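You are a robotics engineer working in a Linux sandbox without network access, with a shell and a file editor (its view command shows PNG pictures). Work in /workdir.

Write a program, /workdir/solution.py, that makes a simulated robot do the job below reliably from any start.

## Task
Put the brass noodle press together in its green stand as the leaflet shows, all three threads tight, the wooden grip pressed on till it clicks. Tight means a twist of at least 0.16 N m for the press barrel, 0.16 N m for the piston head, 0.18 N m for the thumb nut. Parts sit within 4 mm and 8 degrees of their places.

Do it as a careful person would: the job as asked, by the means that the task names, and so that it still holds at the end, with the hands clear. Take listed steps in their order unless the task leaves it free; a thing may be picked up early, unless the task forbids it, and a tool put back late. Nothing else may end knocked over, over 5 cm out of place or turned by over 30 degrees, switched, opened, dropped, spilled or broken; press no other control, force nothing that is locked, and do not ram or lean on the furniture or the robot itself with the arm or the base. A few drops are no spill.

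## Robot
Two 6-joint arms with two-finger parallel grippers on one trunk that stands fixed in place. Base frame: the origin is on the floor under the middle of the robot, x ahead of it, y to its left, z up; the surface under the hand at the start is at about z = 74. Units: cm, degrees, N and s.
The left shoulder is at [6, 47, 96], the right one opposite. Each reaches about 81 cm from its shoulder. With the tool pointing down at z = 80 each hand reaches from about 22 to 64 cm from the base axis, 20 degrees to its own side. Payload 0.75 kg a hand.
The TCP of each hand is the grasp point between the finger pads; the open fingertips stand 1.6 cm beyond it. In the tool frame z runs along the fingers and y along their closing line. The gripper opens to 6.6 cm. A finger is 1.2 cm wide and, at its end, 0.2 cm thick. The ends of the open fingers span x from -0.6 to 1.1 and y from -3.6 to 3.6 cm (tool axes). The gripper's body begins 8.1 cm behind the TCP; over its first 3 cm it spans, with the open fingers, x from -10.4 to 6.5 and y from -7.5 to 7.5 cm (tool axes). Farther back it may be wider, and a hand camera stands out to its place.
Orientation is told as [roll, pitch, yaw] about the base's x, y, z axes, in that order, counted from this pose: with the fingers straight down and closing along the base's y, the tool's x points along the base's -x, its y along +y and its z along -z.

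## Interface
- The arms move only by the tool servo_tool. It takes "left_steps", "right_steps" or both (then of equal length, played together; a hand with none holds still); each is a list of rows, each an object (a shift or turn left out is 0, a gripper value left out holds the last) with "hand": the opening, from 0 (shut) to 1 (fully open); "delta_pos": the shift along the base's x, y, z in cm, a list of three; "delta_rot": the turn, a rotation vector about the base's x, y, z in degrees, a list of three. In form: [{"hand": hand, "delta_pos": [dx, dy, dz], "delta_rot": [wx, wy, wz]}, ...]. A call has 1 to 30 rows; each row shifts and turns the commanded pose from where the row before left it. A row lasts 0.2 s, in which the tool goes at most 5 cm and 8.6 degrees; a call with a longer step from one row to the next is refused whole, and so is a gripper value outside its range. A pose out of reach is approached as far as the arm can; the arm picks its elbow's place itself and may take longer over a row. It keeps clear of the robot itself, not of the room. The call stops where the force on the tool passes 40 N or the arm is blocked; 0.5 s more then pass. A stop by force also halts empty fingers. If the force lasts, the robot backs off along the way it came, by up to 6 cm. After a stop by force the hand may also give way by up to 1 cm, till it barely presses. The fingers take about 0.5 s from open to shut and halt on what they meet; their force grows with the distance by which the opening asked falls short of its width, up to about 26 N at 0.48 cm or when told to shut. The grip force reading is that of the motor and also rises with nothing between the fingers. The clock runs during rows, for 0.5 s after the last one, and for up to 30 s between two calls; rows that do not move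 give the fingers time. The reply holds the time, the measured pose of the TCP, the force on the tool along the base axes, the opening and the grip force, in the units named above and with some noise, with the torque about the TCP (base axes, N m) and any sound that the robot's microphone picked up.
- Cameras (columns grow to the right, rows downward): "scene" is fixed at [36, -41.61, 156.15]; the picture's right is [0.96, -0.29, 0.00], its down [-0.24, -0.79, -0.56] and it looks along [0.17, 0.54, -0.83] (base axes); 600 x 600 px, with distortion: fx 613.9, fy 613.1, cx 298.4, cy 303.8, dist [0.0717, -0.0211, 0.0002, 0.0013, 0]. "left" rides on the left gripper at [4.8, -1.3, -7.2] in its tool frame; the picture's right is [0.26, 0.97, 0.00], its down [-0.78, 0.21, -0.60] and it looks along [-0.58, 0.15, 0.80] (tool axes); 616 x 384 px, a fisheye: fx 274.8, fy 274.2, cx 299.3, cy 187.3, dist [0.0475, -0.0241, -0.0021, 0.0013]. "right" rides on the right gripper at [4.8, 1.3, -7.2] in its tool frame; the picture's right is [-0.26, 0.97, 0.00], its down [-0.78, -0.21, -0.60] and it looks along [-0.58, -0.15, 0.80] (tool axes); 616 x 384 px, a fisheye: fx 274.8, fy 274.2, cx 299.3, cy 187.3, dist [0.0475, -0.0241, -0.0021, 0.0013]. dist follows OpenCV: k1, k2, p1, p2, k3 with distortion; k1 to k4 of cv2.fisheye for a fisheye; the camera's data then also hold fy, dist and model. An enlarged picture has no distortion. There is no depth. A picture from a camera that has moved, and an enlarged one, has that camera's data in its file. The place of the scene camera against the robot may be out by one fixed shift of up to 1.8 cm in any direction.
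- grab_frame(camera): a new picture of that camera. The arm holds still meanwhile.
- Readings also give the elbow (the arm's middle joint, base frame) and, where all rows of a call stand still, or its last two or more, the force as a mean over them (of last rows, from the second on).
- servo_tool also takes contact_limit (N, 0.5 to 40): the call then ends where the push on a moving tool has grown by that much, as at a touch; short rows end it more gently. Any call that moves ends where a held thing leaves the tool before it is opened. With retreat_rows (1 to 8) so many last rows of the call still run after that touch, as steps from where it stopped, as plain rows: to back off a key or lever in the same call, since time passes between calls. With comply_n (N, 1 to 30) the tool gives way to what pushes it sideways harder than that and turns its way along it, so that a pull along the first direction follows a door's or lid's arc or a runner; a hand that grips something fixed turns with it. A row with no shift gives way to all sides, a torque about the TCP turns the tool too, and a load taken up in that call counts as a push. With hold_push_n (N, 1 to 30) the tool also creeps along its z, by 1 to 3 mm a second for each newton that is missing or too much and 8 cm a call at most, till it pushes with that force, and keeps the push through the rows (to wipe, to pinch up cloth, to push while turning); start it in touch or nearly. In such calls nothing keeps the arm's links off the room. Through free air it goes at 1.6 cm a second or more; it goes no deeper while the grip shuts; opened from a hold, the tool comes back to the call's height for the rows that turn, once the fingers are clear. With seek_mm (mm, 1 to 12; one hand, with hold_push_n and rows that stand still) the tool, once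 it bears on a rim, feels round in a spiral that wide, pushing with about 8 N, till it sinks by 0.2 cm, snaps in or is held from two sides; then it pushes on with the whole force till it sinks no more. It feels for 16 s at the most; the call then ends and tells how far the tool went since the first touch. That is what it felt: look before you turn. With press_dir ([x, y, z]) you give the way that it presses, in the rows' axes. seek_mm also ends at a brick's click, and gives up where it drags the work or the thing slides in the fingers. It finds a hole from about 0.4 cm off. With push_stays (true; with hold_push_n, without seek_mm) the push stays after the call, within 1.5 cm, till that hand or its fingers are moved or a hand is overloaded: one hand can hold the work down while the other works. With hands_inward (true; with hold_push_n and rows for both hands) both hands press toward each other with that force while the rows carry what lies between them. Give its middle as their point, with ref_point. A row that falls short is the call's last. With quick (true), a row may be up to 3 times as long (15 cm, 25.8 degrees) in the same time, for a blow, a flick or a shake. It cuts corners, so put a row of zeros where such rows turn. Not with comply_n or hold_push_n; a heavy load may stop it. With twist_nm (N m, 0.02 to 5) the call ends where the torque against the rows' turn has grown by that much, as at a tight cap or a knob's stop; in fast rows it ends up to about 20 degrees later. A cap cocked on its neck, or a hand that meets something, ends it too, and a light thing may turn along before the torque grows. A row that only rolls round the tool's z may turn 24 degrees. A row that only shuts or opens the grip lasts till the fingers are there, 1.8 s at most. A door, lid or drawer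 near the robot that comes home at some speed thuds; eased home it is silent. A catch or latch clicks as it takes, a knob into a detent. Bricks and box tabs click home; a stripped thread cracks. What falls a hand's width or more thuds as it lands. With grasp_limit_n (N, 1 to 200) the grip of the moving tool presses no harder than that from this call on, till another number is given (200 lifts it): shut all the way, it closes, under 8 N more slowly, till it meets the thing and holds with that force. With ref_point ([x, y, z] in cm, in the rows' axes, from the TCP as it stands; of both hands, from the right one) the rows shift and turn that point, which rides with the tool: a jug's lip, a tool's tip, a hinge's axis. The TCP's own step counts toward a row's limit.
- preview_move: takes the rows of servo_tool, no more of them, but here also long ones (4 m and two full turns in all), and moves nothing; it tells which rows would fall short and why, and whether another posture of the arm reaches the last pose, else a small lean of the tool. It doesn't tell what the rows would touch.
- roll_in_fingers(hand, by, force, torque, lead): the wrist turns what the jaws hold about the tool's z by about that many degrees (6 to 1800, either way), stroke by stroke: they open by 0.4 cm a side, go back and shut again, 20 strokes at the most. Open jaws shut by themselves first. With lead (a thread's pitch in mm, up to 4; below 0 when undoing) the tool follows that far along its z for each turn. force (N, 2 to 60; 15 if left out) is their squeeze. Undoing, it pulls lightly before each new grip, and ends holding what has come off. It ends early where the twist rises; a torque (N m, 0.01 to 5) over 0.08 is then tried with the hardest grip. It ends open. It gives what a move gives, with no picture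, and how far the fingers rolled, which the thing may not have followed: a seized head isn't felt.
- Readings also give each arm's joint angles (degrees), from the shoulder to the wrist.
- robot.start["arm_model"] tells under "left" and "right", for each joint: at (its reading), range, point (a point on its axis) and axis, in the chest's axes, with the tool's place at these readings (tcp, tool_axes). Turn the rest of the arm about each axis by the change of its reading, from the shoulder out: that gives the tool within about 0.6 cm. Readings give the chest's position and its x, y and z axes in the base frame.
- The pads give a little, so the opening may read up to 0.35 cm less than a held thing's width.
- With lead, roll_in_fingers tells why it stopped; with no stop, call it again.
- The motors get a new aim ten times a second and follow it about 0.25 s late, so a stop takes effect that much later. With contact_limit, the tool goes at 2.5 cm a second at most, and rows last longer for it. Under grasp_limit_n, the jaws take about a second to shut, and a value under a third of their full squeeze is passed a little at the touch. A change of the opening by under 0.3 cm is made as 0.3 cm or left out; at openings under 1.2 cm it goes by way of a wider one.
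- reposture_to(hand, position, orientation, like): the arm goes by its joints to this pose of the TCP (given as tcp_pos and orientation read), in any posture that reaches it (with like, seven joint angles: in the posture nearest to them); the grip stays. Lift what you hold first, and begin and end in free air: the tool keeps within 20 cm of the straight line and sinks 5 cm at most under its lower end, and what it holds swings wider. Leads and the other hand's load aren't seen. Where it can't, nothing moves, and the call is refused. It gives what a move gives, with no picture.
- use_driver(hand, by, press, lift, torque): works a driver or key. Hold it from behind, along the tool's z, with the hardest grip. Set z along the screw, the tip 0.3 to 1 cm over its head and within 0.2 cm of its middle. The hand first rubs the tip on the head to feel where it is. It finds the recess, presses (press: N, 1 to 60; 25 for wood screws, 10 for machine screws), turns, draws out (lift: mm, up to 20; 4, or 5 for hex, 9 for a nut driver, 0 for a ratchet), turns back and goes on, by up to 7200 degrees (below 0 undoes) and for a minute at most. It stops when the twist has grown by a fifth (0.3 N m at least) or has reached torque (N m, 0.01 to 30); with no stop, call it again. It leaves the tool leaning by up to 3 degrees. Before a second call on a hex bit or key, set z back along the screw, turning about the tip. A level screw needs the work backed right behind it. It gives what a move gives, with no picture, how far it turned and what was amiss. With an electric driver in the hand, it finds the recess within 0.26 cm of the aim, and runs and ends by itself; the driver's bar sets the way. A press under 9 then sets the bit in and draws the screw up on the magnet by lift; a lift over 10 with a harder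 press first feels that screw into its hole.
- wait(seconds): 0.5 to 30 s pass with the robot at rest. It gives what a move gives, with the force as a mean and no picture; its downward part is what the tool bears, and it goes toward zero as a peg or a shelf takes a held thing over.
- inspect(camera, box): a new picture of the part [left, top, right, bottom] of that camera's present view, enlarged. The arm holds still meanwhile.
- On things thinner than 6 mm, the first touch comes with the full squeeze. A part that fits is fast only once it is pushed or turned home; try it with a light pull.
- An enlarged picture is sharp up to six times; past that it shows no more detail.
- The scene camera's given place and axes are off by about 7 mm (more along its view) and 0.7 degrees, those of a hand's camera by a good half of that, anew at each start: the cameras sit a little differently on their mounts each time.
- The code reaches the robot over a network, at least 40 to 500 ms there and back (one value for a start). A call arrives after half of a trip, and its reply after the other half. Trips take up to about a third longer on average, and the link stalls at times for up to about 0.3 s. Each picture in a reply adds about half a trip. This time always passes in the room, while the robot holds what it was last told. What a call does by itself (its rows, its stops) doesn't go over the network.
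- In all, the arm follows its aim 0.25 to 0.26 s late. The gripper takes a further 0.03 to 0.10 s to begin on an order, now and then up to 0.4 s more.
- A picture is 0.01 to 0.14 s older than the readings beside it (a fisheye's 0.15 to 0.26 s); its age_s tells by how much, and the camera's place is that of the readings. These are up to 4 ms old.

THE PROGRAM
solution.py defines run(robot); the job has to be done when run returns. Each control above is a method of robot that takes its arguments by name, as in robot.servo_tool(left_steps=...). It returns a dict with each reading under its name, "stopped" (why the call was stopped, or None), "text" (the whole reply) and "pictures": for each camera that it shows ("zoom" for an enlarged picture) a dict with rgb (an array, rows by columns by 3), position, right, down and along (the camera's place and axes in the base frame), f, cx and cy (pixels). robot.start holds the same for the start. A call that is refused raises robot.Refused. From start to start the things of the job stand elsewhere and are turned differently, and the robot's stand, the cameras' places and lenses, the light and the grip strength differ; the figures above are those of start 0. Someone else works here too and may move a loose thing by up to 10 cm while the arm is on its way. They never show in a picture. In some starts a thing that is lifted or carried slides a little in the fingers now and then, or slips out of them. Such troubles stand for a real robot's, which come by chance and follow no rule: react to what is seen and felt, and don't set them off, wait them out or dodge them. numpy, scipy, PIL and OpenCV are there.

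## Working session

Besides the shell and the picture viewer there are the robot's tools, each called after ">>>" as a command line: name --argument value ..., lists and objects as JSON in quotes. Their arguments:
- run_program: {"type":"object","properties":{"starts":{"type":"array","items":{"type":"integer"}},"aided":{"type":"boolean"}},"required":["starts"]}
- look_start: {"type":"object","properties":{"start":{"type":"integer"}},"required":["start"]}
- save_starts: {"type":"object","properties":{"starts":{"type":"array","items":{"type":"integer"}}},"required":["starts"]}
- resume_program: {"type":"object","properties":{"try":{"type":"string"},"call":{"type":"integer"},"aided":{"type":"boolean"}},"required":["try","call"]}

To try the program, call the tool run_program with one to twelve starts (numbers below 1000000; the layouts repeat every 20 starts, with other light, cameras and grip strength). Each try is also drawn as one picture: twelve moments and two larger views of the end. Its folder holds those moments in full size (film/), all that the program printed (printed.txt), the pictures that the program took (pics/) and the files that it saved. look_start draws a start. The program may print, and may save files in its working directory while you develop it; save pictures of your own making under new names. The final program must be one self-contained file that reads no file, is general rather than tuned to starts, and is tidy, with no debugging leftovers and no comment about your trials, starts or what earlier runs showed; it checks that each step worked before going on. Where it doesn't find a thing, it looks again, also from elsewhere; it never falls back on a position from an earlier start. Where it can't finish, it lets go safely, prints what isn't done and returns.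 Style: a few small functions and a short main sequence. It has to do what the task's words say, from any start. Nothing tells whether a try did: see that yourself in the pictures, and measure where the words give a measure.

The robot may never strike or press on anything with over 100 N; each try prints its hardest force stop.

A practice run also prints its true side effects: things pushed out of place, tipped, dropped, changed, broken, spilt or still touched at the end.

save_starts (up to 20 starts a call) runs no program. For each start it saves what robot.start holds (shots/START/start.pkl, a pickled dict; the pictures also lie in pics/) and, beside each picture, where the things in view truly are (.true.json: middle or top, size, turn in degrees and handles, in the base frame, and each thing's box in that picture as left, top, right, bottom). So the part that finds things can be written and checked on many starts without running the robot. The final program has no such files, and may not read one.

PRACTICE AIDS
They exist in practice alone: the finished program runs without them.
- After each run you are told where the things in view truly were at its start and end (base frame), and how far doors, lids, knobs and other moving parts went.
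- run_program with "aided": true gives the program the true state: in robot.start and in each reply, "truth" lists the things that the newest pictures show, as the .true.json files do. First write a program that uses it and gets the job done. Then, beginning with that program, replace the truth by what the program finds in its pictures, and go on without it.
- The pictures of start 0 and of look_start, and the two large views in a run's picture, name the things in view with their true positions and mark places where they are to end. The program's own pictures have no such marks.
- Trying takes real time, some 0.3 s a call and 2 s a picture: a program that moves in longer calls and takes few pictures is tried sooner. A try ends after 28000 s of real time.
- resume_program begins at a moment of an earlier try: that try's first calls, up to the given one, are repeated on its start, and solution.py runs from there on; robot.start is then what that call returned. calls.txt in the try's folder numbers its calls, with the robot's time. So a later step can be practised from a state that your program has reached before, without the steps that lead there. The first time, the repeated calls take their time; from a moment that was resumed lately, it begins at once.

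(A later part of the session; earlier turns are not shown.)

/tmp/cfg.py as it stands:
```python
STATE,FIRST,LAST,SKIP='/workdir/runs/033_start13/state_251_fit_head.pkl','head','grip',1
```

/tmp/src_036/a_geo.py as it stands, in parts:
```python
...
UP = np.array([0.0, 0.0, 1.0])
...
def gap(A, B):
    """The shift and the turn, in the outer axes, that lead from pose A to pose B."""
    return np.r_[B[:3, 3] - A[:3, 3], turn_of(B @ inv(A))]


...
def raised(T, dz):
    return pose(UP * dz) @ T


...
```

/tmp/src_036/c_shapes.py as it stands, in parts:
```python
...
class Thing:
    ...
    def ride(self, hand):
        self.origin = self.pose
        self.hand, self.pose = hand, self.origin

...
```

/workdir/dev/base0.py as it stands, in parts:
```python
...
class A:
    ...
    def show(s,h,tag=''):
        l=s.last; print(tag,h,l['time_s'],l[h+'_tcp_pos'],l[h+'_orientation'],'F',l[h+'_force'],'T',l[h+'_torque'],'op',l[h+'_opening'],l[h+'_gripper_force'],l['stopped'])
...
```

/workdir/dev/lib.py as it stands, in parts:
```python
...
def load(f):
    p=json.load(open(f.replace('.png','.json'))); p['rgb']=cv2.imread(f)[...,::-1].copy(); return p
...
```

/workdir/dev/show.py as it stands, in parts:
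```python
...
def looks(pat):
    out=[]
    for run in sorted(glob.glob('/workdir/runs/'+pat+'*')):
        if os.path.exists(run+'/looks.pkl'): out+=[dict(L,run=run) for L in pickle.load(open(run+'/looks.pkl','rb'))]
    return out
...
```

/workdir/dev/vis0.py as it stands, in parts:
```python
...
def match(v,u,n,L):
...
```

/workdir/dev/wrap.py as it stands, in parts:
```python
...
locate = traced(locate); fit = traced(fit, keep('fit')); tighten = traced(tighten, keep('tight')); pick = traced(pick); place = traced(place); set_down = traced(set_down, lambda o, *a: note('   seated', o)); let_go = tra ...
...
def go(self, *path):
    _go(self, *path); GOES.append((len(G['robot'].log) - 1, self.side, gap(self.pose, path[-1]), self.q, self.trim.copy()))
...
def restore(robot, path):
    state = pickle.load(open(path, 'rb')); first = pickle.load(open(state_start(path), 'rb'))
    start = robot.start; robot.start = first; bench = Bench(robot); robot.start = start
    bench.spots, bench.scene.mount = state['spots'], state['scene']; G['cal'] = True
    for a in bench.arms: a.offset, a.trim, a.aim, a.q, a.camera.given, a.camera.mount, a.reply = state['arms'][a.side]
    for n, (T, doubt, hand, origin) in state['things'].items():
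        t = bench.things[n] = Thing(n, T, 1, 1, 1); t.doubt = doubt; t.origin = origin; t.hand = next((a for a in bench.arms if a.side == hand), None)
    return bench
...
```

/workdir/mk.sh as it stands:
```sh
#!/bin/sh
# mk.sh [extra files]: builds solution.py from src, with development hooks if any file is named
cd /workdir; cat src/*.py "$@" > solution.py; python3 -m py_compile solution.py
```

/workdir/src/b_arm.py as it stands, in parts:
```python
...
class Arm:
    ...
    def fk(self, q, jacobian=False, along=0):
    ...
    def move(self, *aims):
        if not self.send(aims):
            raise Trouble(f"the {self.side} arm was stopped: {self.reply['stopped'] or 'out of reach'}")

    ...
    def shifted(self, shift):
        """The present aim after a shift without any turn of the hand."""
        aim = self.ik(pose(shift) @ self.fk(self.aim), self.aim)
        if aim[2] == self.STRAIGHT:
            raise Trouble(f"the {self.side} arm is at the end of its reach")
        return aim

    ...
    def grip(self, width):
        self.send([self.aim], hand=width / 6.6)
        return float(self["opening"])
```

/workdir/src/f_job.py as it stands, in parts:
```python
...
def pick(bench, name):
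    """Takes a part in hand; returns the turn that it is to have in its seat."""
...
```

```bash
cd /workdir; cat > dev/z1.py <<'E'

def experiment(robot):
    bench = restore(robot, STATE)
    for name, n in (("barrel", 14), ("nut", 9)):
        locate(bench, name); pick(bench, name); arm = bench[name].hand; bench[name].ride(None)
        T0 = arm.pose
        print(name, 'grip', arm['gripper_force'], arm['opening'], 'F0', arm['force'])
        for i in range(n):
            arm.move(*[arm.shifted(UP * -0.1 * k) for k in (1, 2, 3, 4)])
            print('   ', i, gap(T0, arm.pose)[:3], 'F', arm['force'], arm['opening'], arm['gripper_force'], 'pose', gap(T0, arm.fk(arm.aim))[2].round(2))
            if arm['force'][2] > 33 or gap(T0, arm.pose)[2] < (-1.8 if name == 'barrel' else -0.7): break
        arm.grip(6.6); arm.go(raised(T0, 4)); arm.go(raised(T0, 3))
        for i in range(5):
            arm.move(*[arm.shifted(UP * -0.1 * k) for k in (1, 2, 3, 4)])
            print('   free', i, gap(T0, arm.pose)[:3], 'F', arm['force'])
        arm.go(raised(T0, 8))
E
ls runs/037_start19/state* runs/037_start9/state*; echo "STATE='/workdir/$(ls runs/037_start19/state_*survey* | head -1)'" > /tmp/cfg.py; cat /tmp/cfg.py; ./mk.sh dev/wrap.py /tmp/cfg.py dev/z1.py
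```

```text
runs/037_start19/state_118_fit_disc.pkl
runs/037_start19/state_149_fit_barrel.pkl
runs/037_start19/state_280_tight_barrel.pkl
runs/037_start19/state_317_fit_head.pkl
runs/037_start19/state_42_survey_.pkl
runs/037_start19/state_462_tight_head.pkl
runs/037_start19/state_500_fit_crank.pkl
runs/037_start19/state_537_fit_washer.pkl
runs/037_start19/state_569_fit_nut.pkl
runs/037_start19/state_727_tight_nut.pkl
runs/037_start19/state_777_fit_grip.pkl
runs/037_start19/state_82_fit_ring.pkl
runs/037_start9/state_103_fit_ring.pkl
runs/037_start9/state_142_fit_disc.pkl
runs/037_start9/state_173_fit_barrel.pkl
runs/037_start9/state_314_tight_barrel.pkl
runs/037_start9/state_353_fit_head.pkl
runs/037_start9/state_42_survey_.pkl
runs/037_start9/state_499_tight_head.pkl
runs/037_start9/state_536_fit_crank.pkl
runs/037_start9/state_570_fit_washer.pkl
runs/037_start9/state_602_fit_nut.pkl
runs/037_start9/state_776_tight_nut.pkl
runs/037_start9/state_826_fit_grip.pkl
STATE='/workdir/runs/037_start19/state_42_survey_.pkl'
```

>>> resume_program --try "037_start19" --call 42 --aided true

```text
start 19: the program crashed; ended at 203 s after 63 calls; force stops 1, the hardest at 40 N; side effects: press board is still touched; press nut is still touched; picture: runs/038_start19/film.png
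truly, at the start (base frame, cm): lugged ring middle [48.1, 20.0, 75.6], turned -80.0 degrees; noodle disc middle [48.1, 31.0, 76.0], turned -90.0 degrees; press crank middle [47.1, -13.2, 76.7], turned -78.0 degrees; steel washer middle [47.1, -24.0, 75.8], turned -90.0 degrees; press barrel middle [61.1, 24.0, 79.1], turned -105.0 degrees; piston head middle [62.1, -13.0, 81.3], turned -90.0 degrees; thumb nut middle [55.1, -24.0, 75.8], turned -90.0 degrees; crank grip middle [63.1, -24.0, 77.1], turned -90.0 degrees; press stand middle [51.1, 4.0, 75.9], turned -90.0 degrees; press board middle [57.1, 4.0, 74.9], turned -90.0 degrees
truly, at the end (base frame, cm): lugged ring middle [48.2, 20.0, 75.6], turned -80.0 degrees; noodle disc middle [48.2, 31.0, 76.0], turned -90.0 degrees; press crank middle [47.2, -13.2, 76.7], turned -78.0 degrees; steel washer middle [47.2, -24.0, 75.8], turned -90.0 degrees; press barrel middle [60.7, 23.4, 79.1], turned -79.0 degrees; piston head middle [62.2, -13.0, 81.3], turned -90.0 degrees; thumb nut middle [56.5, -23.4, 75.8], turned -88.0 degrees; crank grip middle [63.2, -24.0, 77.1], turned -90.0 degrees; press board middle [57.2, 4.0, 74.9], turned -90.0 degrees; press stand middle [51.2, 4.0, 75.9], turned -90.0 degrees; noodle press leaflet middle [84.6, 5.4, 87.3], turned -90.0 degrees; yellow napkin middle [52.6, 56.5, 75.6], its own corners [[56.7, 60.0, 74.1], [61.0, 49.7, 75.0], [53.3, 43.6, 74.1], [39.4, 67.2, 74.1]], 34% lying open
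[ 0.49 -0.14  0.  ] F [-5.8  1.6 12.4] 4.9 21.2 pose -0.62
    4 [ 0.59 -0.21 -0.05] F [-10.1   3.6  15.2] 4.9 20.2 pose -1.02
    5 [ 0.78 -0.29 -0.05] F [-8.3  3.1 16.7] 4.9 20.7 pose -1.42
    6 [ 0.99 -0.41 -0.03] F [-7.4  2.  19. ] 4.9 20.0 pose -1.82
    7 [ 1.06 -0.44 -0.05] F [-10.5   3.9  21.3] 4.9 19.9 pose -2.22
    8 [ 1.23 -0.53 -0.08] F [-11.1   3.7  22.7] 4.9 19.9 pose -2.62
    9 [ 1.27 -0.56 -0.66] F [-6.2  2.1 20.9] 4.9 20.6 pose -3.02
    10 [ 1.37 -0.58 -0.7 ] F [-6.2  1.9 23. ] 4.9 19.9 pose -3.42
    11 [ 1.5  -0.66 -0.7 ] F [-7.2  2.7 25. ] 4.9 20.5 pose -3.82
    12 [ 1.59 -0.71 -0.73] F [-11.6   3.3  27.7] 4.9 20.9 pose -4.22
    13 [ 1.73 -0.82 -0.74] F [-12.1   4.7  29.4] 4.9 20.4 pose -4.62
   free 0 [-0.02 -0.1   2.38] F [-1.2  1.1  2.9]
   free 1 [ 0.   -0.09  2.22] F [ 1.2 -0.6  3.8]
   free 2 [ 0.07 -0.09  1.79] F [ 0.5 -0.9  2.7]
   free 3 [ 0.04 -0.08  1.36] F [ 0.5 -0.8  3.5]
   free 4 [-0.01 -0.06  0.96] F [ 1.2 -1.2  3.5]
nut grip 21.1 2.51 F0 [-6.5  0.   5.4]
    0 [0.1  0.06 0.02] F [-10.2  -1.9  10.8] 2.51 20.7 pose 0.98
    1 [ 0.19  0.06 -0.02] F [-14.1  -4.5  12.1] 2.51 21.1 pose 0.58
    2 [ 0.27  0.12 -0.11] F [-12.6  -4.7  17.4] 2.47 21.6 pose 0.18
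    3 [ 0.55  0.22 -0.14] F [-10.8  -4.3  18. ] 2.47 21.0 pose -0.22
    4 [ 0.77  0.3  -0.18] F [-14.7  -5.6  22. ] 2.47 20.3 pose -0.62
    5 [ 0.85  0.32 -0.17] F [-15.3  -5.   24.4] 2.47 20.4 pose -1.02
    6 [ 0.98  0.38 -0.17] F [-17.4  -6.3  28.7] 2.47 21.1 pose -1.42
    7 [ 1.21  0.48 -0.18] F [-17.8  -6.4  29.9] 2.47 21.4 pose -1.82
calls 64 real 189
Traceback (most recent call last):
  File "solution.py", line 1167, in run
    try: (globals().get('experiment') or _run)(robot)
         ~~~~~~~~~~~~~~~~~~~~~~~~~~~~~~~~~~~~~^^^^^^^
  File "solution.py", line 1188, in experiment
    arm.move(*[arm.shifted(UP * -0.1 * k) for k in (1, 2, 3, 4)])
    ~~~~~~~~^^^^^^^^^^^^^^^^^^^^^^^^^^^^^^^^^^^^^^^^^^^^^^^^^^^^^
  File "solution.py", line 171, in move
    raise Trouble(f"the {self.side} arm was stopped: {self.reply['stopped'] or 'out of reach'}")
<run_path>.Trouble: the right arm was stopped: stopped in row 5 (right hand): the force on the tool passed its limit at 40 N (the readings are from after the stop); the commanded pose is now the measured one
```

```bash
cd /workdir; head -8 runs/038_start19/printed.txt; python3 - <<'E'
import glob,re
for r in sorted(glob.glob('runs/037*')):
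    S={}
    for l in open(r+'/notes.txt'):
        m=re.match(r'\s+stroke (\d+) (\w+) (\w+) from (-?\d+) asked (\d+) (\S+) hand (-?\d+) (STOP)?\s*\| \w+ (-?\d+)',l)
        if m: S.setdefault(m[2],[]).append((int(m[5]),m[6],int(m[7]),bool(m[8]),int(m[9])))
    for n,s in S.items():
        s=[x for x in s if x[1]=='0.13']
        print(r[5:],n,'total',sum(x[4] for x in s),'hand',sum(x[2] for x in s[:[x[3] for x in s].index(True)+1]),''.join('S' if x[3] else '.' if x[4]>x[2]-10 else 's' for x in s), [(x[2],x[4]) for x in s if x[3]][:3])
E
grep -h "swing to" runs/037*/notes.txt | awk '{print $5}' | sort | uniq -c
```

```text
barrel grip 20.9 4.9 F0 [-6.1  2.6  2.7]
    0 [ 0.05 -0.   -0.01] F [-3.   0.   6.6] 4.9 21.3 pose 0.58
    1 [ 0.18 -0.03  0.03] F [-3.2  1.6  8.8] 4.9 21.0 pose 0.18
    2 [ 0.35 -0.09  0.04] F [-5.8  2.  11.1] 4.9 21.1 pose -0.22
    3 [ 0.49 -0.14  0.  ] F [-5.8  1.6 12.4] 4.9 21.2 pose -0.62
    4 [ 0.59 -0.21 -0.05] F [-10.1   3.6  15.2] 4.9 20.2 pose -1.02
    5 [ 0.78 -0.29 -0.05] F [-8.3  3.1 16.7] 4.9 20.7 pose -1.42
    6 [ 0.99 -0.41 -0.03] F [-7.4  2.  19. ] 4.9 20.0 pose -1.82
037_start0 barrel total 1133 hand 1130 ............SS [(54, 53), (9, 2)]
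037_start0 head total 1081 hand 1086 ............SS [(12, 10), (8, 1)]
037_start0 nut total 2181 hand 2156 ........................SsSsSsSsSsSsSsSsSsSsSsSssSsSsSsSsSsSssSsSsSsSS [(21, 22), (16, 1), (17, -1)]
037_start1 barrel total 1131 hand 1136 ............SS [(61, 62), (2, -1)]
037_start1 head total 1081 hand 1080 ...........SS [(80, 79), (14, 13)]
037_start1 nut total 2171 hand 2189 ........................SS [(50, 35), (14, 1)]
037_start16 barrel total 1134 hand 1135 ............SS [(59, 56), (8, 3)]
037_start16 head total 1075 hand 1077 ............SS [(11, 10), (8, 2)]
037_start16 nut total 2184 hand 2152 ........................SsSsSsSsSsSsSsSssSsssSS [(18, 19), (15, 0), (17, 0)]
037_start17 barrel total 1133 hand 1135 ............SS [(56, 56), (3, 0)]
037_start17 head total 1079 hand 1089 ............SS [(12, 11), (9, 0)]
037_start17 nut total 2178 hand 2158 ........................SsSsSssSsSsSsSsSsSsSssSS [(18, 20), (16, 0), (20, 0)]
037_start19 barrel total 1131 hand 1136 ............SS [(62, 59), (5, 1)]
037_start19 head total 1079 hand 1073 ...........SS [(83, 83), (13, 6)]
037_start19 nut total 2171 hand 2211 ........................SS [(84, 69), (14, 1)]
037_start3 barrel total 1131 hand 1125 ............SS [(51, 51), (8, 1)]
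037_start3 head total 1080 hand 1088 ............SS [(11, 9), (7, 0)]
037_start3 nut total 2167 hand 2155 ........................SS [(13, 14), (9, 0)]
037_start5 barrel total 1132 hand 1132 ............SS [(52, 52), (8, 1)]
037_start5 head total 1078 hand 1081 ...........SS [(82, 80), (2, -2)]
037_start5 nut total 2176 hand 2175 ........................SS [(27, 13), (8, 9)]
037_start7 barrel total 1128 hand 1127 ............SS [(50, 49), (2, -1)]
037_start7 head total 1071 hand 1067 ...........SS [(89, 89), (1, 2)]
037_start8 barrel total 1130 hand 1129 ............SS [(58, 58), (3, -2)]
037_start8 head total 1076 hand 1071 ............SS [(2, 2), (8, 8)]
037_start9 barrel total 1128 hand 1132 ............SS [(54, 54), (2, -2)]
037_start9 head total 1082 hand 1069 ............SS [(2, 2), (11, 11)]
037_start9 nut total 2183 hand 2193 ........................SS [(60, 46), (1, -2)]
     94 2
     51 3
     50 4
      2 5
      4 6
```

```bash
cd /workdir; sed -n 1,200p runs/037_start4/notes.txt | grep -n -A28 "^fit.*disc" | cut -c1-220 | head -60
```

```text
54:fit ['', 'disc'] call 72 t=None
55-locate ['', 'disc'] call 72 t=None
56-  look 74 left disc  True m=0.71 moved [-0.1   0.03  0.01 -0.   -0.07  0.  ] sd [0.01 0.01 0.04] ERR [ 0.07 -0.01 -0.02  0.    0.36  0.  ]
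57-pick ['', 'disc'] call 74 t=None
58-plan ['', 'disc'] call 74 t=None
59-   plan left heading -86 turn 135
60-    grip left calls 75-75 6.6 -> 6.59 TRUE [48.1, 31.0, 76.0] yaw -90.0 tilt 0
61-  look 77 left disc  True m=0.63 moved [-0.04 -0.01 -0.01 -0.08  0.07 -0.  ] sd [0.   0.01 0.02] ERR [ 0.04 -0.02 -0.03  0.    0.35  0.  ]
62-    settle left calls 78-82 miss [-0.04  0.01 -0.03] rot [0.08 0.66 0.24]
63-  look 83 left disc  True m=0.58 moved [-0.01  0.01  0.01 -0.01  0.04 -0.  ] sd [0.   0.01 0.01] ERR [ 0.03 -0.01 -0.02  0.    0.33  0.  ]
64-    settle left calls 84-83 miss [-0.04 -0.08  0.05] rot [0.05 0.68 0.31]
65-    lower left calls 84-87 miss [ 0.1  -0.06  0.01] F [-2.2 -0.5  3.3]
66-    grip left calls 88-88 0 -> 4.64 TRUE [48.1, 31.0, 76.0] yaw -90.0 tilt 0
67-place ['', 'disc', 135] call 88 t=168.6
68-set_down ['', 'disc', 135] call 89 t=173.9
69-  look 90 left disc held True m=0.70 moved [ 0.11 -0.09  0.02 -0.06  0.26  0.01] sd [0.01 0.02 0.02] ERR [-0.01 -0.02  0.04  0.    0.19  0.  ]
70-  look 91 left ring  True m=0.59 moved [-0.03 -0.02 -0.02  0.16  0.21 -0.02] sd [0.01 0.01 0.01] ERR [ 0.02 -0.06  0.05 -0.15  0.19  0.  ]
71-    settle left calls 92-95 miss [ 0.09 -0.02 -0.08] rot [0.27 0.02 0.51]
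72-  look 96 left disc held True m=0.74 moved [-0.01 -0.01 -0.08  0.03  0.01 -0.05] sd [0.01 0.02 0.01] ERR [ 0.02 -0.05  0.05  0.    0.41  0.  ]
73-  look 97 left ring  True m=0.62 moved [ 0.01  0.02 -0.04  0.12  0.22  0.07] sd [0.01 0.01 0.01] ERR [ 0.04 -0.05  0.01 -0.09  0.42  0.  ]
74-    settle left calls 98-99 miss [-0.03 -0.02  0.04] rot [0.3  0.02 0.51]
75-    lower left calls 100-102 miss [-0.09 -0.08 -0.06] F [-0.1 -0.5  4.6]
76-  look 103 left disc held True m=0.82 moved [-0.02  0.01 -0.09  0.04 -0.01 -0.01] sd [0.01 0.02 0.02] ERR [-0.01 -0.05 -0.02  0.    0.52  0.  ]
77-   seated True
78-    grip left calls 104-104 6.3 -> 6.28 TRUE [51.2, 4.2, 77.3] yaw -50.0 tilt 17
79-  look 107 left disc  False m=0.26 moved [ 0.86  0.21  0.12 -0.99  2.66  0.02] sd [0.01 0.04 0.04] ERR [ 0.79  0.07 -0.47  0.    2.66 17.  ]
80-place TROUBLE the disc is not in its place call 107
81:fit TROUBLE the disc is not in its place call 107
82-let_go [''] call 107 t=None
83-    grip left calls 108-108 6.6 -> 6.59 TRUE [51.2, 4.2, 77.3] yaw -51.0 tilt 17
84-    grip left calls 110-110 6.6 -> 6.59 TRUE [51.2, 4.2, 77.3] yaw -51.0 tilt 17
85-    grip right calls 111-111 6.6 -> 6.59 TRUE [51.2, 4.2, 77.3] yaw -51.0 tilt 17
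86:fit ['', 'disc'] call 111 t=207.6
87-locate ['', 'disc'] call 111 t=207.6
88-  look 113 left disc  True m=0.46 moved [-0.03  0.56  1.13  6.72 -7.4   0.05] sd [0.01 0.03 0.05] ERR [-0.11  0.41  0.54  0.   10.1  17.  ]
89-pick ['', 'disc'] call 113 t=None
90-plan ['', 'disc'] call 113 t=None
91-   plan left heading -29 turn 120
92-    grip left calls 114-114 6.6 -> 6.59 TRUE [51.2, 4.2, 77.3] yaw -51.0 tilt 17
93-  look 116 left disc  True m=0.44 moved [-0.13 -0.1  -0.2   0.54 -0.78 -0.02] sd [0.01 0.01 0.02] ERR [-0.24  0.3   0.33  0.   11.04 17.  ]
94-    settle left calls 117-119 miss [-0.06  0.02  0.  ] rot [-0.2  -0.21  0.74]
95-  look 120 left disc  True m=0.37 moved [-0.03 -0.02  0.01 -0.29 -0.05 -0.05] sd [0.01 0.02 0.02] ERR [-0.27  0.28  0.34  0.   10.9  17.  ]
96-    settle left calls 121-120 miss [-0.05 -0.    0.1 ] rot [-0.26 -0.19  0.69]
97-    lower left calls 121-123 miss [ 0.07 -0.18 -0.03] F [-4.5  5.   3.4]
98-    grip left calls 124-124 0 -> 5.66 TRUE [51.3, 4.3, 77.4] yaw -47.0 tilt 16
99-pick TROUBLE the fingers missed the disc call 124
100:fit TROUBLE the fingers missed the disc call 124
101-let_go [''] call 124 t=240.5
102-    grip left calls 125-125 6.6 -> 6.59 TRUE [51.3, 4.3, 77.3] yaw -47.0 tilt 17
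103-    grip left calls 127-127 6.6 -> 6.59 TRUE [51.3, 4.3, 77.3] yaw -47.0 tilt 17
104-    grip right calls 128-128 6.6 -> 6.59 TRUE [51.3, 4.3, 77.3] yaw -47.0 tilt 17
105:fit ['', 'disc'] call 128 t=249.8
106-locate ['', 'disc'] call 128 t=249.8
107-  look 130 left disc  True m=0.49 moved [ 0.25  0.22  0.21  0.14 -0.01  0.02] sd [0.01 0.02 0.04] ERR [-0.12  0.4   0.56  0.   11.   17.  ]
108-pick ['', 'disc'] call 130 t=None
109-plan ['', 'disc'] call 130 t=None
110-   plan left heading -49 turn 140
111-    grip left calls 131-131 6.6 -> 6.59 TRUE [51.3, 4.3, 77.3] yaw -47.0 tilt 17
112-  look 133 left disc  True m=0.42 moved [-0.02 -0.07 -0.22 -0.1   0.01 -0.01] sd [0.01 0.02 0.02] ERR [-0.14  0.33  0.34  0.   10.93 17.  ]
113-    settle left calls 134-136 miss [-0.05  0.07  0.1 ] rot [-0.09 -0.38  0.51]
```

```bash
cd /workdir; grep -H "left the\|thud\|slip\|lost" runs/*/notes.txt | cut -c1-260 | head -40; ls runs | wc -l
```

```text
runs/033_start12/notes.txt:   >> 57 servo_tool stopped in row 6 (left hand): the held thing left the tool; the commanded pose is now the measured one
runs/033_start12/notes.txt:place TROUBLE the left arm was stopped: stopped in row 6 (left hand): the held thing left the tool; the commanded pose is now the measured one call 57
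runs/033_start12/notes.txt:   >> 158 servo_tool stopped in row 5 (left hand): the held thing left the tool; the commanded pose is now the measured one
runs/033_start12/notes.txt:place TROUBLE the left arm was stopped: stopped in row 5 (left hand): the held thing left the tool; the commanded pose is now the measured one call 158
runs/036_start17/notes.txt:   >> 466 servo_tool heard: thud
runs/036_start17/notes.txt:   >> 474 servo_tool heard: thud | stops so far: 1, the hardest at 40 N
runs/037_start18/notes.txt:   >> 90 servo_tool heard: thud | stopped in row 9 (left hand): the held thing left the tool; the commanded pose is now the measured one
runs/037_start18/notes.txt:place TROUBLE the left arm was stopped: stopped in row 9 (left hand): the held thing left the tool; the commanded pose is now the measured one call 90
runs/037_start18/notes.txt:fit TROUBLE the left arm was stopped: stopped in row 9 (left hand): the held thing left the tool; the commanded pose is now the measured one call 90
runs/037_start7/notes.txt:   >> 142 servo_tool stopped in row 5 (left hand): the held thing left the tool; the commanded pose is now the measured one
runs/037_start7/notes.txt:place TROUBLE the left arm was stopped: stopped in row 5 (left hand): the held thing left the tool; the commanded pose is now the measured one call 142
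runs/037_start7/notes.txt:fit TROUBLE the left arm was stopped: stopped in row 5 (left hand): the held thing left the tool; the commanded pose is now the measured one call 142
runs/037_start8/notes.txt:   >> 298 servo_tool stopped in row 6 (right hand): the held thing left the tool; the commanded pose is now the measured one
runs/037_start8/notes.txt:place TROUBLE the right arm was stopped: stopped in row 6 (right hand): the held thing left the tool; the commanded pose is now the measured one call 298
runs/037_start8/notes.txt:fit TROUBLE the right arm was stopped: stopped in row 6 (right hand): the held thing left the tool; the commanded pose is now the measured one call 298
runs/037_start8/notes.txt:   >> 532 servo_tool stopped in row 5 (right hand): the held thing left the tool; the commanded pose is now the measured one
runs/037_start8/notes.txt:place TROUBLE the right arm was stopped: stopped in row 5 (right hand): the held thing left the tool; the commanded pose is now the measured one call 532
runs/037_start8/notes.txt:fit TROUBLE the right arm was stopped: stopped in row 5 (right hand): the held thing left the tool; the commanded pose is now the measured one call 532
60
```

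```bash
cd /workdir; python3 - <<'E'
import pickle,glob,numpy as np
for run,c in [('033_start12',57),('033_start12',158),('037_start18',90),('037_start7',142),('037_start8',298),('037_start8',532)]:
    L=pickle.load(open(f'runs/{run}/log.pkl','rb'))
    n,k,o=L[c]; side='left' if 'left_steps' in k else 'right'; rows=k[side+'_steps']
    p0=np.array(L[c-1][2][side+'_tcp_pos']); print(run,c,'t',L[c-1][2]['time_s'],o['time_s'],'moved',(np.array(o[side+'_tcp_pos'])-p0).round(1),'rows',len(rows))
    print('   ',np.cumsum([r['delta_pos'] for r in rows],0)[:10].round(1).tolist())
    a={x['name']:x for x in L[c-1][2].get('truth',[])}
    for j in range(c,c+12):
        for x in L[j][2].get('truth',[]):
            if x['name'] in a and (np.abs(np.subtract(x['centre'],a[x['name']]['centre'])).max()>.15 or x['tilt']!=a[x['name']]['tilt']):
                print('   ',j,x['name'],a[x['name']]['centre'],'->',x['centre'],x['yaw'],x['tilt']); a[x['name']]=x
E
echo; python3 - <<'E'
import pickle,glob,numpy as np
# moved by someone / in-hand slides
for run in sorted(glob.glob('/workdir/runs/03[3-7]*')):
    try: L=pickle.load(open(run+'/log.pkl','rb'))
    except: continue
    a={}; ev=[]
    for j,(n,k,o) in enumerate(L):
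        for x in o.get('truth',[]):
            nm=x['name']
            if nm in a and x['foot_top_z'][0]<76.1 and a[nm]['foot_top_z'][0]<76.1 and np.hypot(*np.subtract(x['centre'],a[nm]['centre'])[:2])>2: ev.append((j,nm,a[nm]['centre'],x['centre'],x['yaw'],x['tilt']))
            a[nm]=x
    print(run[14:],len(L),ev)
E
```

```text
033_start12 57 t 148.4 151.3 moved [ 0.  -0.5 13.5] rows 19
    [[0.5, -0.4, 3.6], [0.5, -0.5, 6.1], [0.4, -0.5, 8.6], [0.3, -0.6, 11.1], [0.2, -0.6, 13.5], [0.1, -0.6, 16.0], [0.4, -3.1, 14.6], [0.7, -5.4, 14.6], [1.1, -7.8, 14.6], [1.5, -10.1, 14.6]]
    57 lugged ring [48.1, 19.9, 75.7] -> [48.3, 20.0, 75.6] -79.0 0
Traceback (most recent call last):
  File "<stdin>", line 10, in <module>
KeyError: 'tilt'
Traceback (most recent call last):
  File "<stdin>", line 10, in <module>
KeyError: 'foot_top_z'
```

```bash
cd /workdir; python3 - <<'E'
import pickle,glob,numpy as np
for run,c in [('033_start12',57),('033_start12',158),('037_start18',90),('037_start7',142),('037_start8',298),('037_start8',532)]:
    L=pickle.load(open(f'runs/{run}/log.pkl','rb'))
    n,k,o=L[c]; side='left' if 'left_steps' in k else 'right'; rows=k[side+'_steps']
    p0=np.array(L[c-1][2][side+'_tcp_pos']); print(run,c,'t',L[c-1][2]['time_s'],o['time_s'],'moved',(np.array(o[side+'_tcp_pos'])-p0).round(1),'rows',len(rows))
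    print('   ',np.cumsum([r['delta_pos'] for r in rows],0)[:10].round(1).tolist())
    a={x['name']:x for x in L[c-1][2].get('truth',[]) if 'tilt' in x}
    for j in range(c,c+12):
        for x in L[j][2].get('truth',[]):
            if x['name'] in a and (np.abs(np.subtract(x['centre'],a[x['name']]['centre'])).max()>.15 or x['tilt']!=a[x['name']]['tilt']):
                print('   ',j,x['name'],a[x['name']]['centre'],'->',x['centre'],x['yaw'],x['tilt']); a[x['name']]=x
E
echo; python3 - <<'E'
import pickle,glob,numpy as np
# moved by someone / in-hand slides
for run in sorted(glob.glob('/workdir/runs/03[0-7]*')):
    try: L=pickle.load(open(run+'/log.pkl','rb'))
    except: continue
    a={}; ev=[]
    for j,(n,k,o) in enumerate(L):
        for x in o.get('truth',[]):
            nm=x['name']
            if 'tilt' not in x: continue
            if nm in a and x['foot_top_z'][0]<76.1 and a[nm]['foot_top_z'][0]<76.1 and np.hypot(*np.subtract(x['centre'],a[nm]['centre'])[:2])>2: ev.append((j,nm,a[nm]['centre'],x['centre'],x['yaw'],x['tilt']))
            a[nm]=x
    print(run[14:],len(L),ev)
E
```

```text
033_start12 57 t 148.4 151.3 moved [ 0.  -0.5 13.5] rows 19
    [[0.5, -0.4, 3.6], [0.5, -0.5, 6.1], [0.4, -0.5, 8.6], [0.3, -0.6, 11.1], [0.2, -0.6, 13.5], [0.1, -0.6, 16.0], [0.4, -3.1, 14.6], [0.7, -5.4, 14.6], [1.1, -7.8, 14.6], [1.5, -10.1, 14.6]]
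    57 lugged ring [48.1, 19.9, 75.7] -> [48.3, 20.0, 75.6] -79.0 0
033_start12 158 t 378.1 380.5 moved [ 0.2  0.  10. ] rows 21
    [[0.5, -0.1, 4.0], [0.4, -0.0, 6.4], [0.3, -0.0, 8.8], [0.2, -0.0, 11.2], [0.2, -0.0, 13.7], [0.1, 0.0, 16.1], [-1.2, -2.2, 15.4], [-2.4, -4.4, 15.4], [-3.4, -6.7, 15.4], [-4.3, -9.2, 14.7]]
037_start18 90 t 169.4 172.4 moved [ 0.7 -6.5 14.2] rows 23
    [[0.5, -0.1, 3.6], [0.5, -0.0, 6.1], [0.5, -0.0, 8.5], [0.4, 0.0, 10.9], [0.3, 0.1, 13.2], [0.2, 0.1, 15.6], [0.4, -2.7, 14.9], [0.6, -5.2, 14.5], [0.8, -7.7, 14.6], [1.0, -10.3, 14.6]]
    90 noodle disc [48.0, 31.0, 76.0] -> [48.0, 27.9, 75.6] -123.0 14
037_start7 142 t 331.8 334.2 moved [-0.  -0.1 10.7] rows 21
    [[0.4, -0.2, 4.2], [0.3, -0.2, 6.6], [0.2, -0.2, 9.1], [0.1, -0.2, 11.6], [-0.1, -0.2, 14.0], [-0.2, -0.2, 16.5], [-1.5, -2.5, 15.9], [-2.6, -4.7, 15.9], [-3.6, -6.9, 15.9], [-4.6, -9.2, 14.8]]
    142 press barrel [61.1, 24.0, 79.2] -> [60.8, 24.2, 79.1] -101.0 0
037_start8 298 t 624.9 627.1 moved [-0.1  0.1 12.3] rows 17
    [[-0.1, -0.0, 3.3], [-0.1, 0.0, 5.9], [0.1, 0.2, 8.8], [-0.0, 0.2, 11.2], [-0.2, 0.2, 13.6], [-0.3, 0.1, 16.1], [-2.1, 2.5, 15.5], [-3.4, 4.7, 15.5], [-4.6, 6.9, 14.7], [-6.0, 8.9, 14.3]]
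    298 piston head [62.2, -12.9, 81.4] -> [61.9, -13.2, 81.3] -90.0 0
037_start8 532 t 1162.3 1164.3 moved [-0.2 -0.1 10.1] rows 20
    [[-0.2, -0.0, 3.6], [-0.3, -0.1, 6.0], [-0.4, -0.1, 8.5], [-0.1, 0.0, 11.4], [-0.2, -0.0, 13.8], [-0.4, -0.1, 16.3], [-0.5, -0.1, 18.7], [-0.6, -0.2, 21.2], [-0.8, -0.2, 23.6], [-0.3, 2.2, 22.4]]
    532 press crank [47.2, -13.2, 76.7] -> [50.5, -12.1, 76.0] -76.0 90

030_start11 30 []
031_start11 354 []
032_start11 99 []
033_start11 154 [(120, 'press barrel', [61.1, 24.0, 79.1], [67.0, 17.6, 79.1], -111.0, 0)]
033_start12 309 []
033_start13 253 []
034_start13 39 [(33, 'lugged ring', [51.1, 3.8, 77.5], [54.1, 6.8, 80.2], -43.0, 105)]
035_start13 432 [(106, 'press crank', [47.1, -13.2, 76.7], [51.0, -16.6, 76.7], -85.0, 0)]
036_start0 371 []
036_start14 725 []
036_start15 675 []
036_start16 731 []
036_start17 592 [(474, 'lugged ring', [51.6, 3.2, 79.2], [56.4, 18.3, 78.1], 60.0, 93), (474, 'noodle disc', [51.3, 3.1, 79.2], [56.1, 18.5, 78.2], 68.0, 93), (474, 'press barrel', [55.3, 4.5, 80.1], [60.0, 16.5, 77.9], 65.0, 93)]
036_start2 674 [(47, 'lugged ring', [48.1, 20.0, 75.6], [52.8, 15.9, 75.6], -81.0, 0)]
036_start4 357 []
036_start7 381 []
037_start0 1061 []
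037_start1 667 [(110, 'press barrel', [61.1, 24.0, 79.1], [66.3, 21.6, 79.1], -110.0, 0)]
037_start16 937 []
037_start17 829 []
037_start18 165 [(90, 'noodle disc', [48.0, 31.0, 76.0], [48.0, 27.9, 75.6], -123.0, 14)]
037_start19 783 []
037_start3 658 []
037_start4 187 []
037_start5 813 [(516, 'thumb nut', [55.1, -23.9, 75.8], [61.6, -20.7, 75.8], -97.0, 0)]
037_start7 550 [(490, 'thumb nut', [55.2, -24.0, 75.8], [60.3, -20.2, 75.8], -90.0, 0), (491, 'thumb nut', [60.3, -20.2, 75.8], [63.1, -18.1, 75.8], -90.0, 0)]
037_start8 610 [(532, 'press crank', [47.2, -13.2, 76.7], [50.5, -12.1, 76.0], -76.0, 90)]
037_start9 832 []
```

View /workdir/start0/pics/000_scene.png

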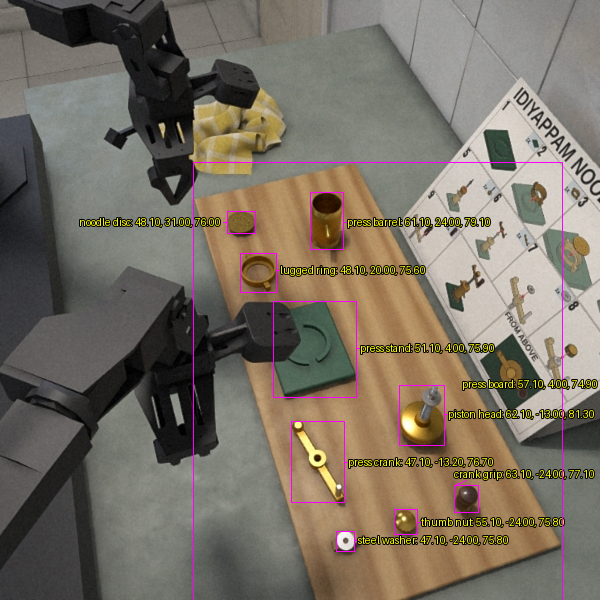

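```bash
cd /workdir; nproc; python3 dev/show.py 037_start8 533 560 3 500; grep -n -A22 "^fit.*crank.* call 5[34]" runs/037_start8/notes.txt | cut -c1-200 | head -40
```

```text
2
301:fit ['', 'crank'] call 537 t=1175.0
302-locate ['', 'crank'] call 537 t=1175.0
303-  look 540 right crank  True m=0.38 moved [ 2.25  0.54  0.    0.34 -0.41  2.44] sd [0.02 0.04 0.08] ERR [-1.12 -0.58  0.56  0.35  0.43 90.  ]
304-pick ['', 'crank'] call 540 t=None
305-plan ['', 'crank'] call 540 t=None
306-   plan right heading 98 turn 0
307-    grip right calls 541-541 4.46 -> 4.51 TRUE [50.5, -12.1, 76.0] yaw -76.0 tilt 90
308-  look 544 right crank  False m=0.23 moved [-0.03  0.6   0.17 -0.14  0.34  0.46] sd [0.05 0.01 0.03] ERR [-1.13  0.02  0.72  0.8   0.27 90.  ]
309-pick TROUBLE the crank is no longer under the hand call 544
310:fit TROUBLE the crank is no longer under the hand call 544
311-let_go [''] call 544 t=None
312-    grip left calls 545-545 6.6 -> 6.61 TRUE [50.5, -12.1, 76.0] yaw -76.0 tilt 90
313-    grip right calls 546-546 6.01 -> 5.99 TRUE [50.5, -12.1, 76.0] yaw -76.0 tilt 90
314-    grip right calls 548-548 6.6 -> 6.61 TRUE [50.5, -12.1, 76.0] yaw -76.0 tilt 90
315:fit ['', 'crank'] call 548 t=1205.3
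316-locate ['', 'crank'] call 548 t=1205.3
317-  look 551 right crank  True m=0.37 moved [ 0.07  0.04 -0.3   0.69  0.13  0.18] sd [0.02 0.03 0.08] ERR [-1.04 -0.56  0.26  0.52  0.63 90.  ]
318-pick ['', 'crank'] call 551 t=None
319-plan ['', 'crank'] call 551 t=None
320-   plan right heading 98 turn 0
321-    grip right calls 552-552 4.46 -> 4.51 TRUE [50.5, -12.1, 76.0] yaw -76.0 tilt 90
322-  look 555 right crank  True m=0.23 moved [-0.13  0.62  0.46 -0.29  0.12  0.52] sd [0.04 0.01 0.02] ERR [-1.16  0.07  0.71  1.04  0.32 90.  ]
323-    settle right calls 556-558 miss [-0.01  0.02  0.01] rot [-0.04  0.14 -0.34]
324-  look 560 right crank  True m=0.28 moved [-0.09  0.16  0.4  -0.39 -0.48  0.26] sd [0.02 0.01 0.01] ERR [-1.1   0.02  0.61  1.6   1.34 90.  ]
325-    settle right calls 561-561 miss [ 0.01  0.01 -0.02] rot [ 0.06  0.16 -0.42]
326-    lower right calls 562-566 miss [-0.01  0.03  0.04] F [-9.5 -2.9  5.2]
327-    grip right calls 567-567 0 -> 1.48 TRUE [50.7, -12.2, 76.0] yaw -82.0 tilt 91
328-pick TROUBLE the fingers missed the crank call 567
329-fit TROUBLE the fingers missed the crank call 567
330-let_go [''] call 567 t=1245.9
331-    grip left calls 568-568 6.6 -> 6.61 TRUE [50.7, -12.2, 76.0] yaw -82.0 tilt 91
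332-    grip right calls 569-569 2.98 -> 3.0 TRUE [50.7, -12.2, 76.0] yaw -82.0 tilt 90
333-    grip right calls 571-571 6.6 -> 6.58 TRUE [50.7, -12.2, 76.0] yaw -82.0 tilt 90
334-fit ['', 'crank'] call 571 t=1256.1
335-locate ['', 'crank'] call 571 t=1256.1
336-  look 574 right crank  True m=0.34 moved [ 0.07 -0.45 -0.12  0.4   0.12 -6.84] sd [0.02 0.03 0.08] ERR [-1.15 -0.36  0.34  1.08  1.4  90.  ]
337-pick ['', 'crank'] call 574 t=None
```

View /tmp/m.png

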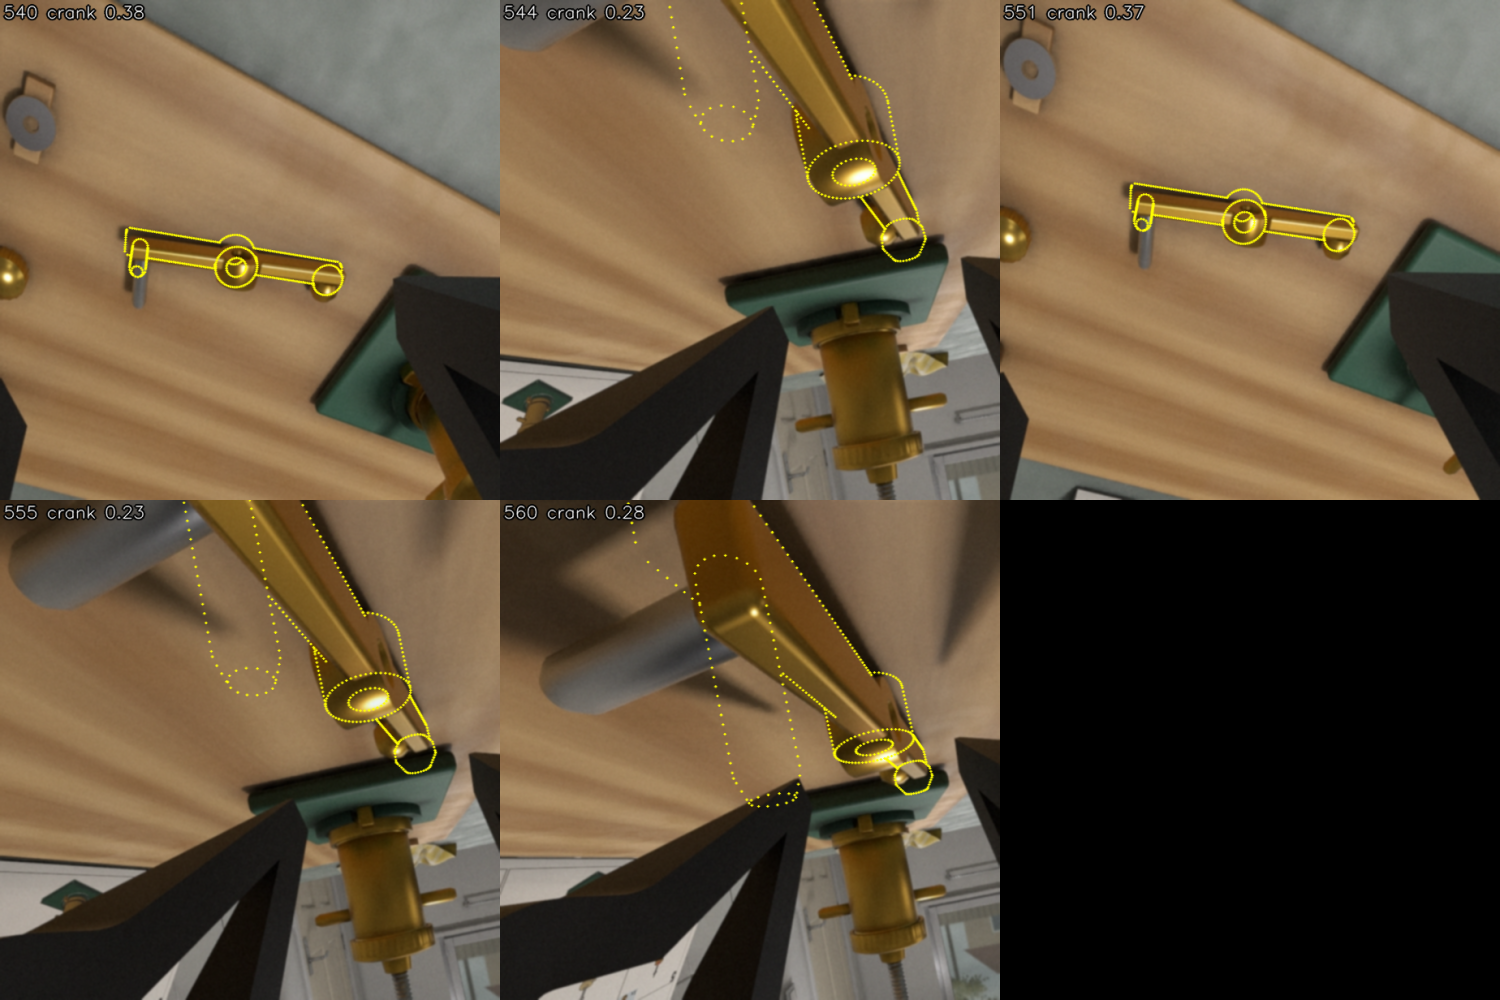

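```bash
cd /workdir; cat > dev/m1.py <<'E'
exec(open('/workdir/dev/show.py').read().split("if __name__")[0])
Ls=looks('036')+looks('037')
import collections
D=collections.defaultdict(list)
for L in Ls:
    if L['err'] is None or L['name']=='stand': continue
    d=norm(L['view'][:3,3]-L['T'][:3,3]); kind='held' if L['held'] else ('seat' if norm(L['T'][:2,3]-(51.1,2))<5 else 'board')+(' far' if d>15 else ' near')
    good=norm(L['err'][:2])<.5 and abs(L['err'][2])<.6 and L['err'][5]<5
    D[L['name'],kind,good].append(L['match'])
for k in sorted(D): print(k,len(D[k]),np.percentile(D[k],[0,10,50,100]))
E
python3 dev/m1.py
```

```text
('barrel', 'board far', np.False_) 1 [0.09 0.09 0.09 0.09]
('barrel', 'board far', np.True_) 58 [0.38 0.44 0.49 0.59]
('barrel', 'held', np.True_) 57 [0.39 0.47 0.5  0.58]
('barrel', 'seat far', np.False_) 1 [0.46 0.46 0.46 0.46]
('barrel', 'seat far', np.True_) 100 [0.42 0.47 0.51 0.63]
('crank', 'board far', np.False_) 4 [0.33 0.33 0.35 0.38]
('crank', 'board far', np.True_) 16 [0.56 0.57 0.61 0.65]
('crank', 'board near', np.False_) 6 [0.23 0.23 0.25 0.28]
('crank', 'board near', np.True_) 32 [0.6  0.63 0.67 0.72]
('crank', 'held', np.True_) 64 [0.59 0.61 0.65 0.71]
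('crank', 'seat far', np.True_) 24 [0.56 0.6  0.65 0.71]
('crank', 'seat near', np.True_) 14 [0.58 0.59 0.62 0.69]
('disc', 'board far', np.False_) 6 [0.22 0.24 0.27 0.31]
('disc', 'board far', np.True_) 20 [0.47 0.5  0.6  0.72]
('disc', 'board near', np.False_) 3 [0.18 0.18 0.19 0.21]
('disc', 'board near', np.True_) 40 [0.44 0.49 0.6  0.74]
('disc', 'held', np.True_) 57 [0.5  0.66 0.74 0.82]
('disc', 'seat far', np.False_) 4 [0.46 0.47 0.47 0.49]
('disc', 'seat near', np.False_) 10 [0.17 0.25 0.4  0.44]
('disc', 'seat near', np.True_) 17 [0.42 0.46 0.58 0.72]
('grip', 'board far', np.True_) 12 [0.49 0.49 0.53 0.56]
('grip', 'board near', np.True_) 24 [0.57 0.58 0.6  0.65]
('grip', 'held', np.True_) 36 [0.45 0.47 0.52 0.59]
('grip', 'seat near', np.True_) 12 [0.55 0.56 0.59 0.62]
('head', 'board far', np.True_) 19 [0.61 0.63 0.64 0.67]
('head', 'board near', np.True_) 38 [0.5  0.53 0.57 0.61]
('head', 'held', np.True_) 54 [0.43 0.48 0.53 0.62]
('head', 'seat far', np.True_) 115 [0.37 0.54 0.61 0.71]
('head', 'seat near', np.False_) 3 [0.14 0.14 0.16 0.19]
('head', 'seat near', np.True_) 55 [0.4  0.53 0.58 0.65]
('nut', 'board far', np.False_) 7 [0.   0.01 0.42 0.45]
('nut', 'board far', np.True_) 12 [0.38 0.39 0.43 0.48]
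('nut', 'board near', np.False_) 5 [0.02 0.11 0.25 0.25]
('nut', 'board near', np.True_) 24 [0.34 0.36 0.44 0.48]
('nut', 'held', np.True_) 36 [0.46 0.47 0.51 0.56]
('nut', 'seat near', np.True_) 44 [0.36 0.42 0.5  0.58]
('ring', 'board far', np.True_) 21 [0.32 0.35 0.39 0.45]
('ring', 'board near', np.False_) 1 [0.03 0.03 0.03 0.03]
('ring', 'board near', np.True_) 40 [0.4  0.42 0.48 0.52]
('ring', 'held', np.True_) 63 [0.49 0.52 0.58 0.67]
('ring', 'seat far', np.True_) 38 [0.54 0.57 0.66 0.76]
('ring', 'seat near', np.True_) 58 [0.52 0.56 0.6  0.65]
('washer', 'board far', np.False_) 1 [0.11 0.11 0.11 0.11]
('washer', 'board far', np.True_) 16 [0.53 0.56 0.62 0.66]
('washer', 'board near', np.True_) 32 [0.51 0.54 0.57 0.62]
('washer', 'held', np.False_) 9 [0.18 0.25 0.74 0.81]
('washer', 'held', np.True_) 48 [0.56 0.67 0.73 0.81]
('washer', 'seat near', np.True_) 13 [0.49 0.52 0.6  0.65]
```

```bash
cd /workdir; python3 dev/show.py 037_start18 91 140 4 450; grep -n -A14 "^fit.*disc.* call 9" runs/037_start18/notes.txt | cut -c1-200 | head -30
```

```text
76:fit ['', 'disc'] call 95 t=181.4
77-locate ['', 'disc'] call 95 t=181.4
78-  look 98 left disc  False m=0.22 moved [-0.04 -3.23 -0.69  0.2  -0.19 -0.  ] sd [0.03 0.02 0.1 ] ERR [ 0.03 -0.19  0.51  0.    0.43 14.  ]
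79-survey ['', '', False] call 98 t=None
80-   found disc (array([47.97, 28.26, 74.96]), 0)
81-  look 110 left disc  False m=0.27 moved [-0.01 -0.44  0.7   0.24 -0.39 -0.  ] sd [0.03 0.01 0.08] ERR [-0.05 -0.09  0.97  0.    0.67 14.  ]
82-survey ['', '', True] call 110 t=None
83-   found disc (array([47.97, 27.92, 75.43]), 0)
84-  look 131 left disc  False m=0.26 moved [ 0.03 -0.1   0.01  0.34 -0.38 -0.  ] sd [0.02 0.01 0.08] ERR [ 0.   -0.08  0.75  0.    0.75 14.  ]
85-locate TROUBLE the disc is not to be seen call 131
86-fit TROUBLE the disc is not to be seen call 131
87-let_go [''] call 131 t=None
88-    grip left calls 133-133 6.6 -> 6.58 TRUE [48.0, 27.9, 75.6] yaw -123.0 tilt 14
89-    grip right calls 134-134 6.6 -> 6.6 TRUE [48.0, 27.9, 75.6] yaw -123.0 tilt 14
90-fit ['', 'disc'] call 134 t=241.6
```

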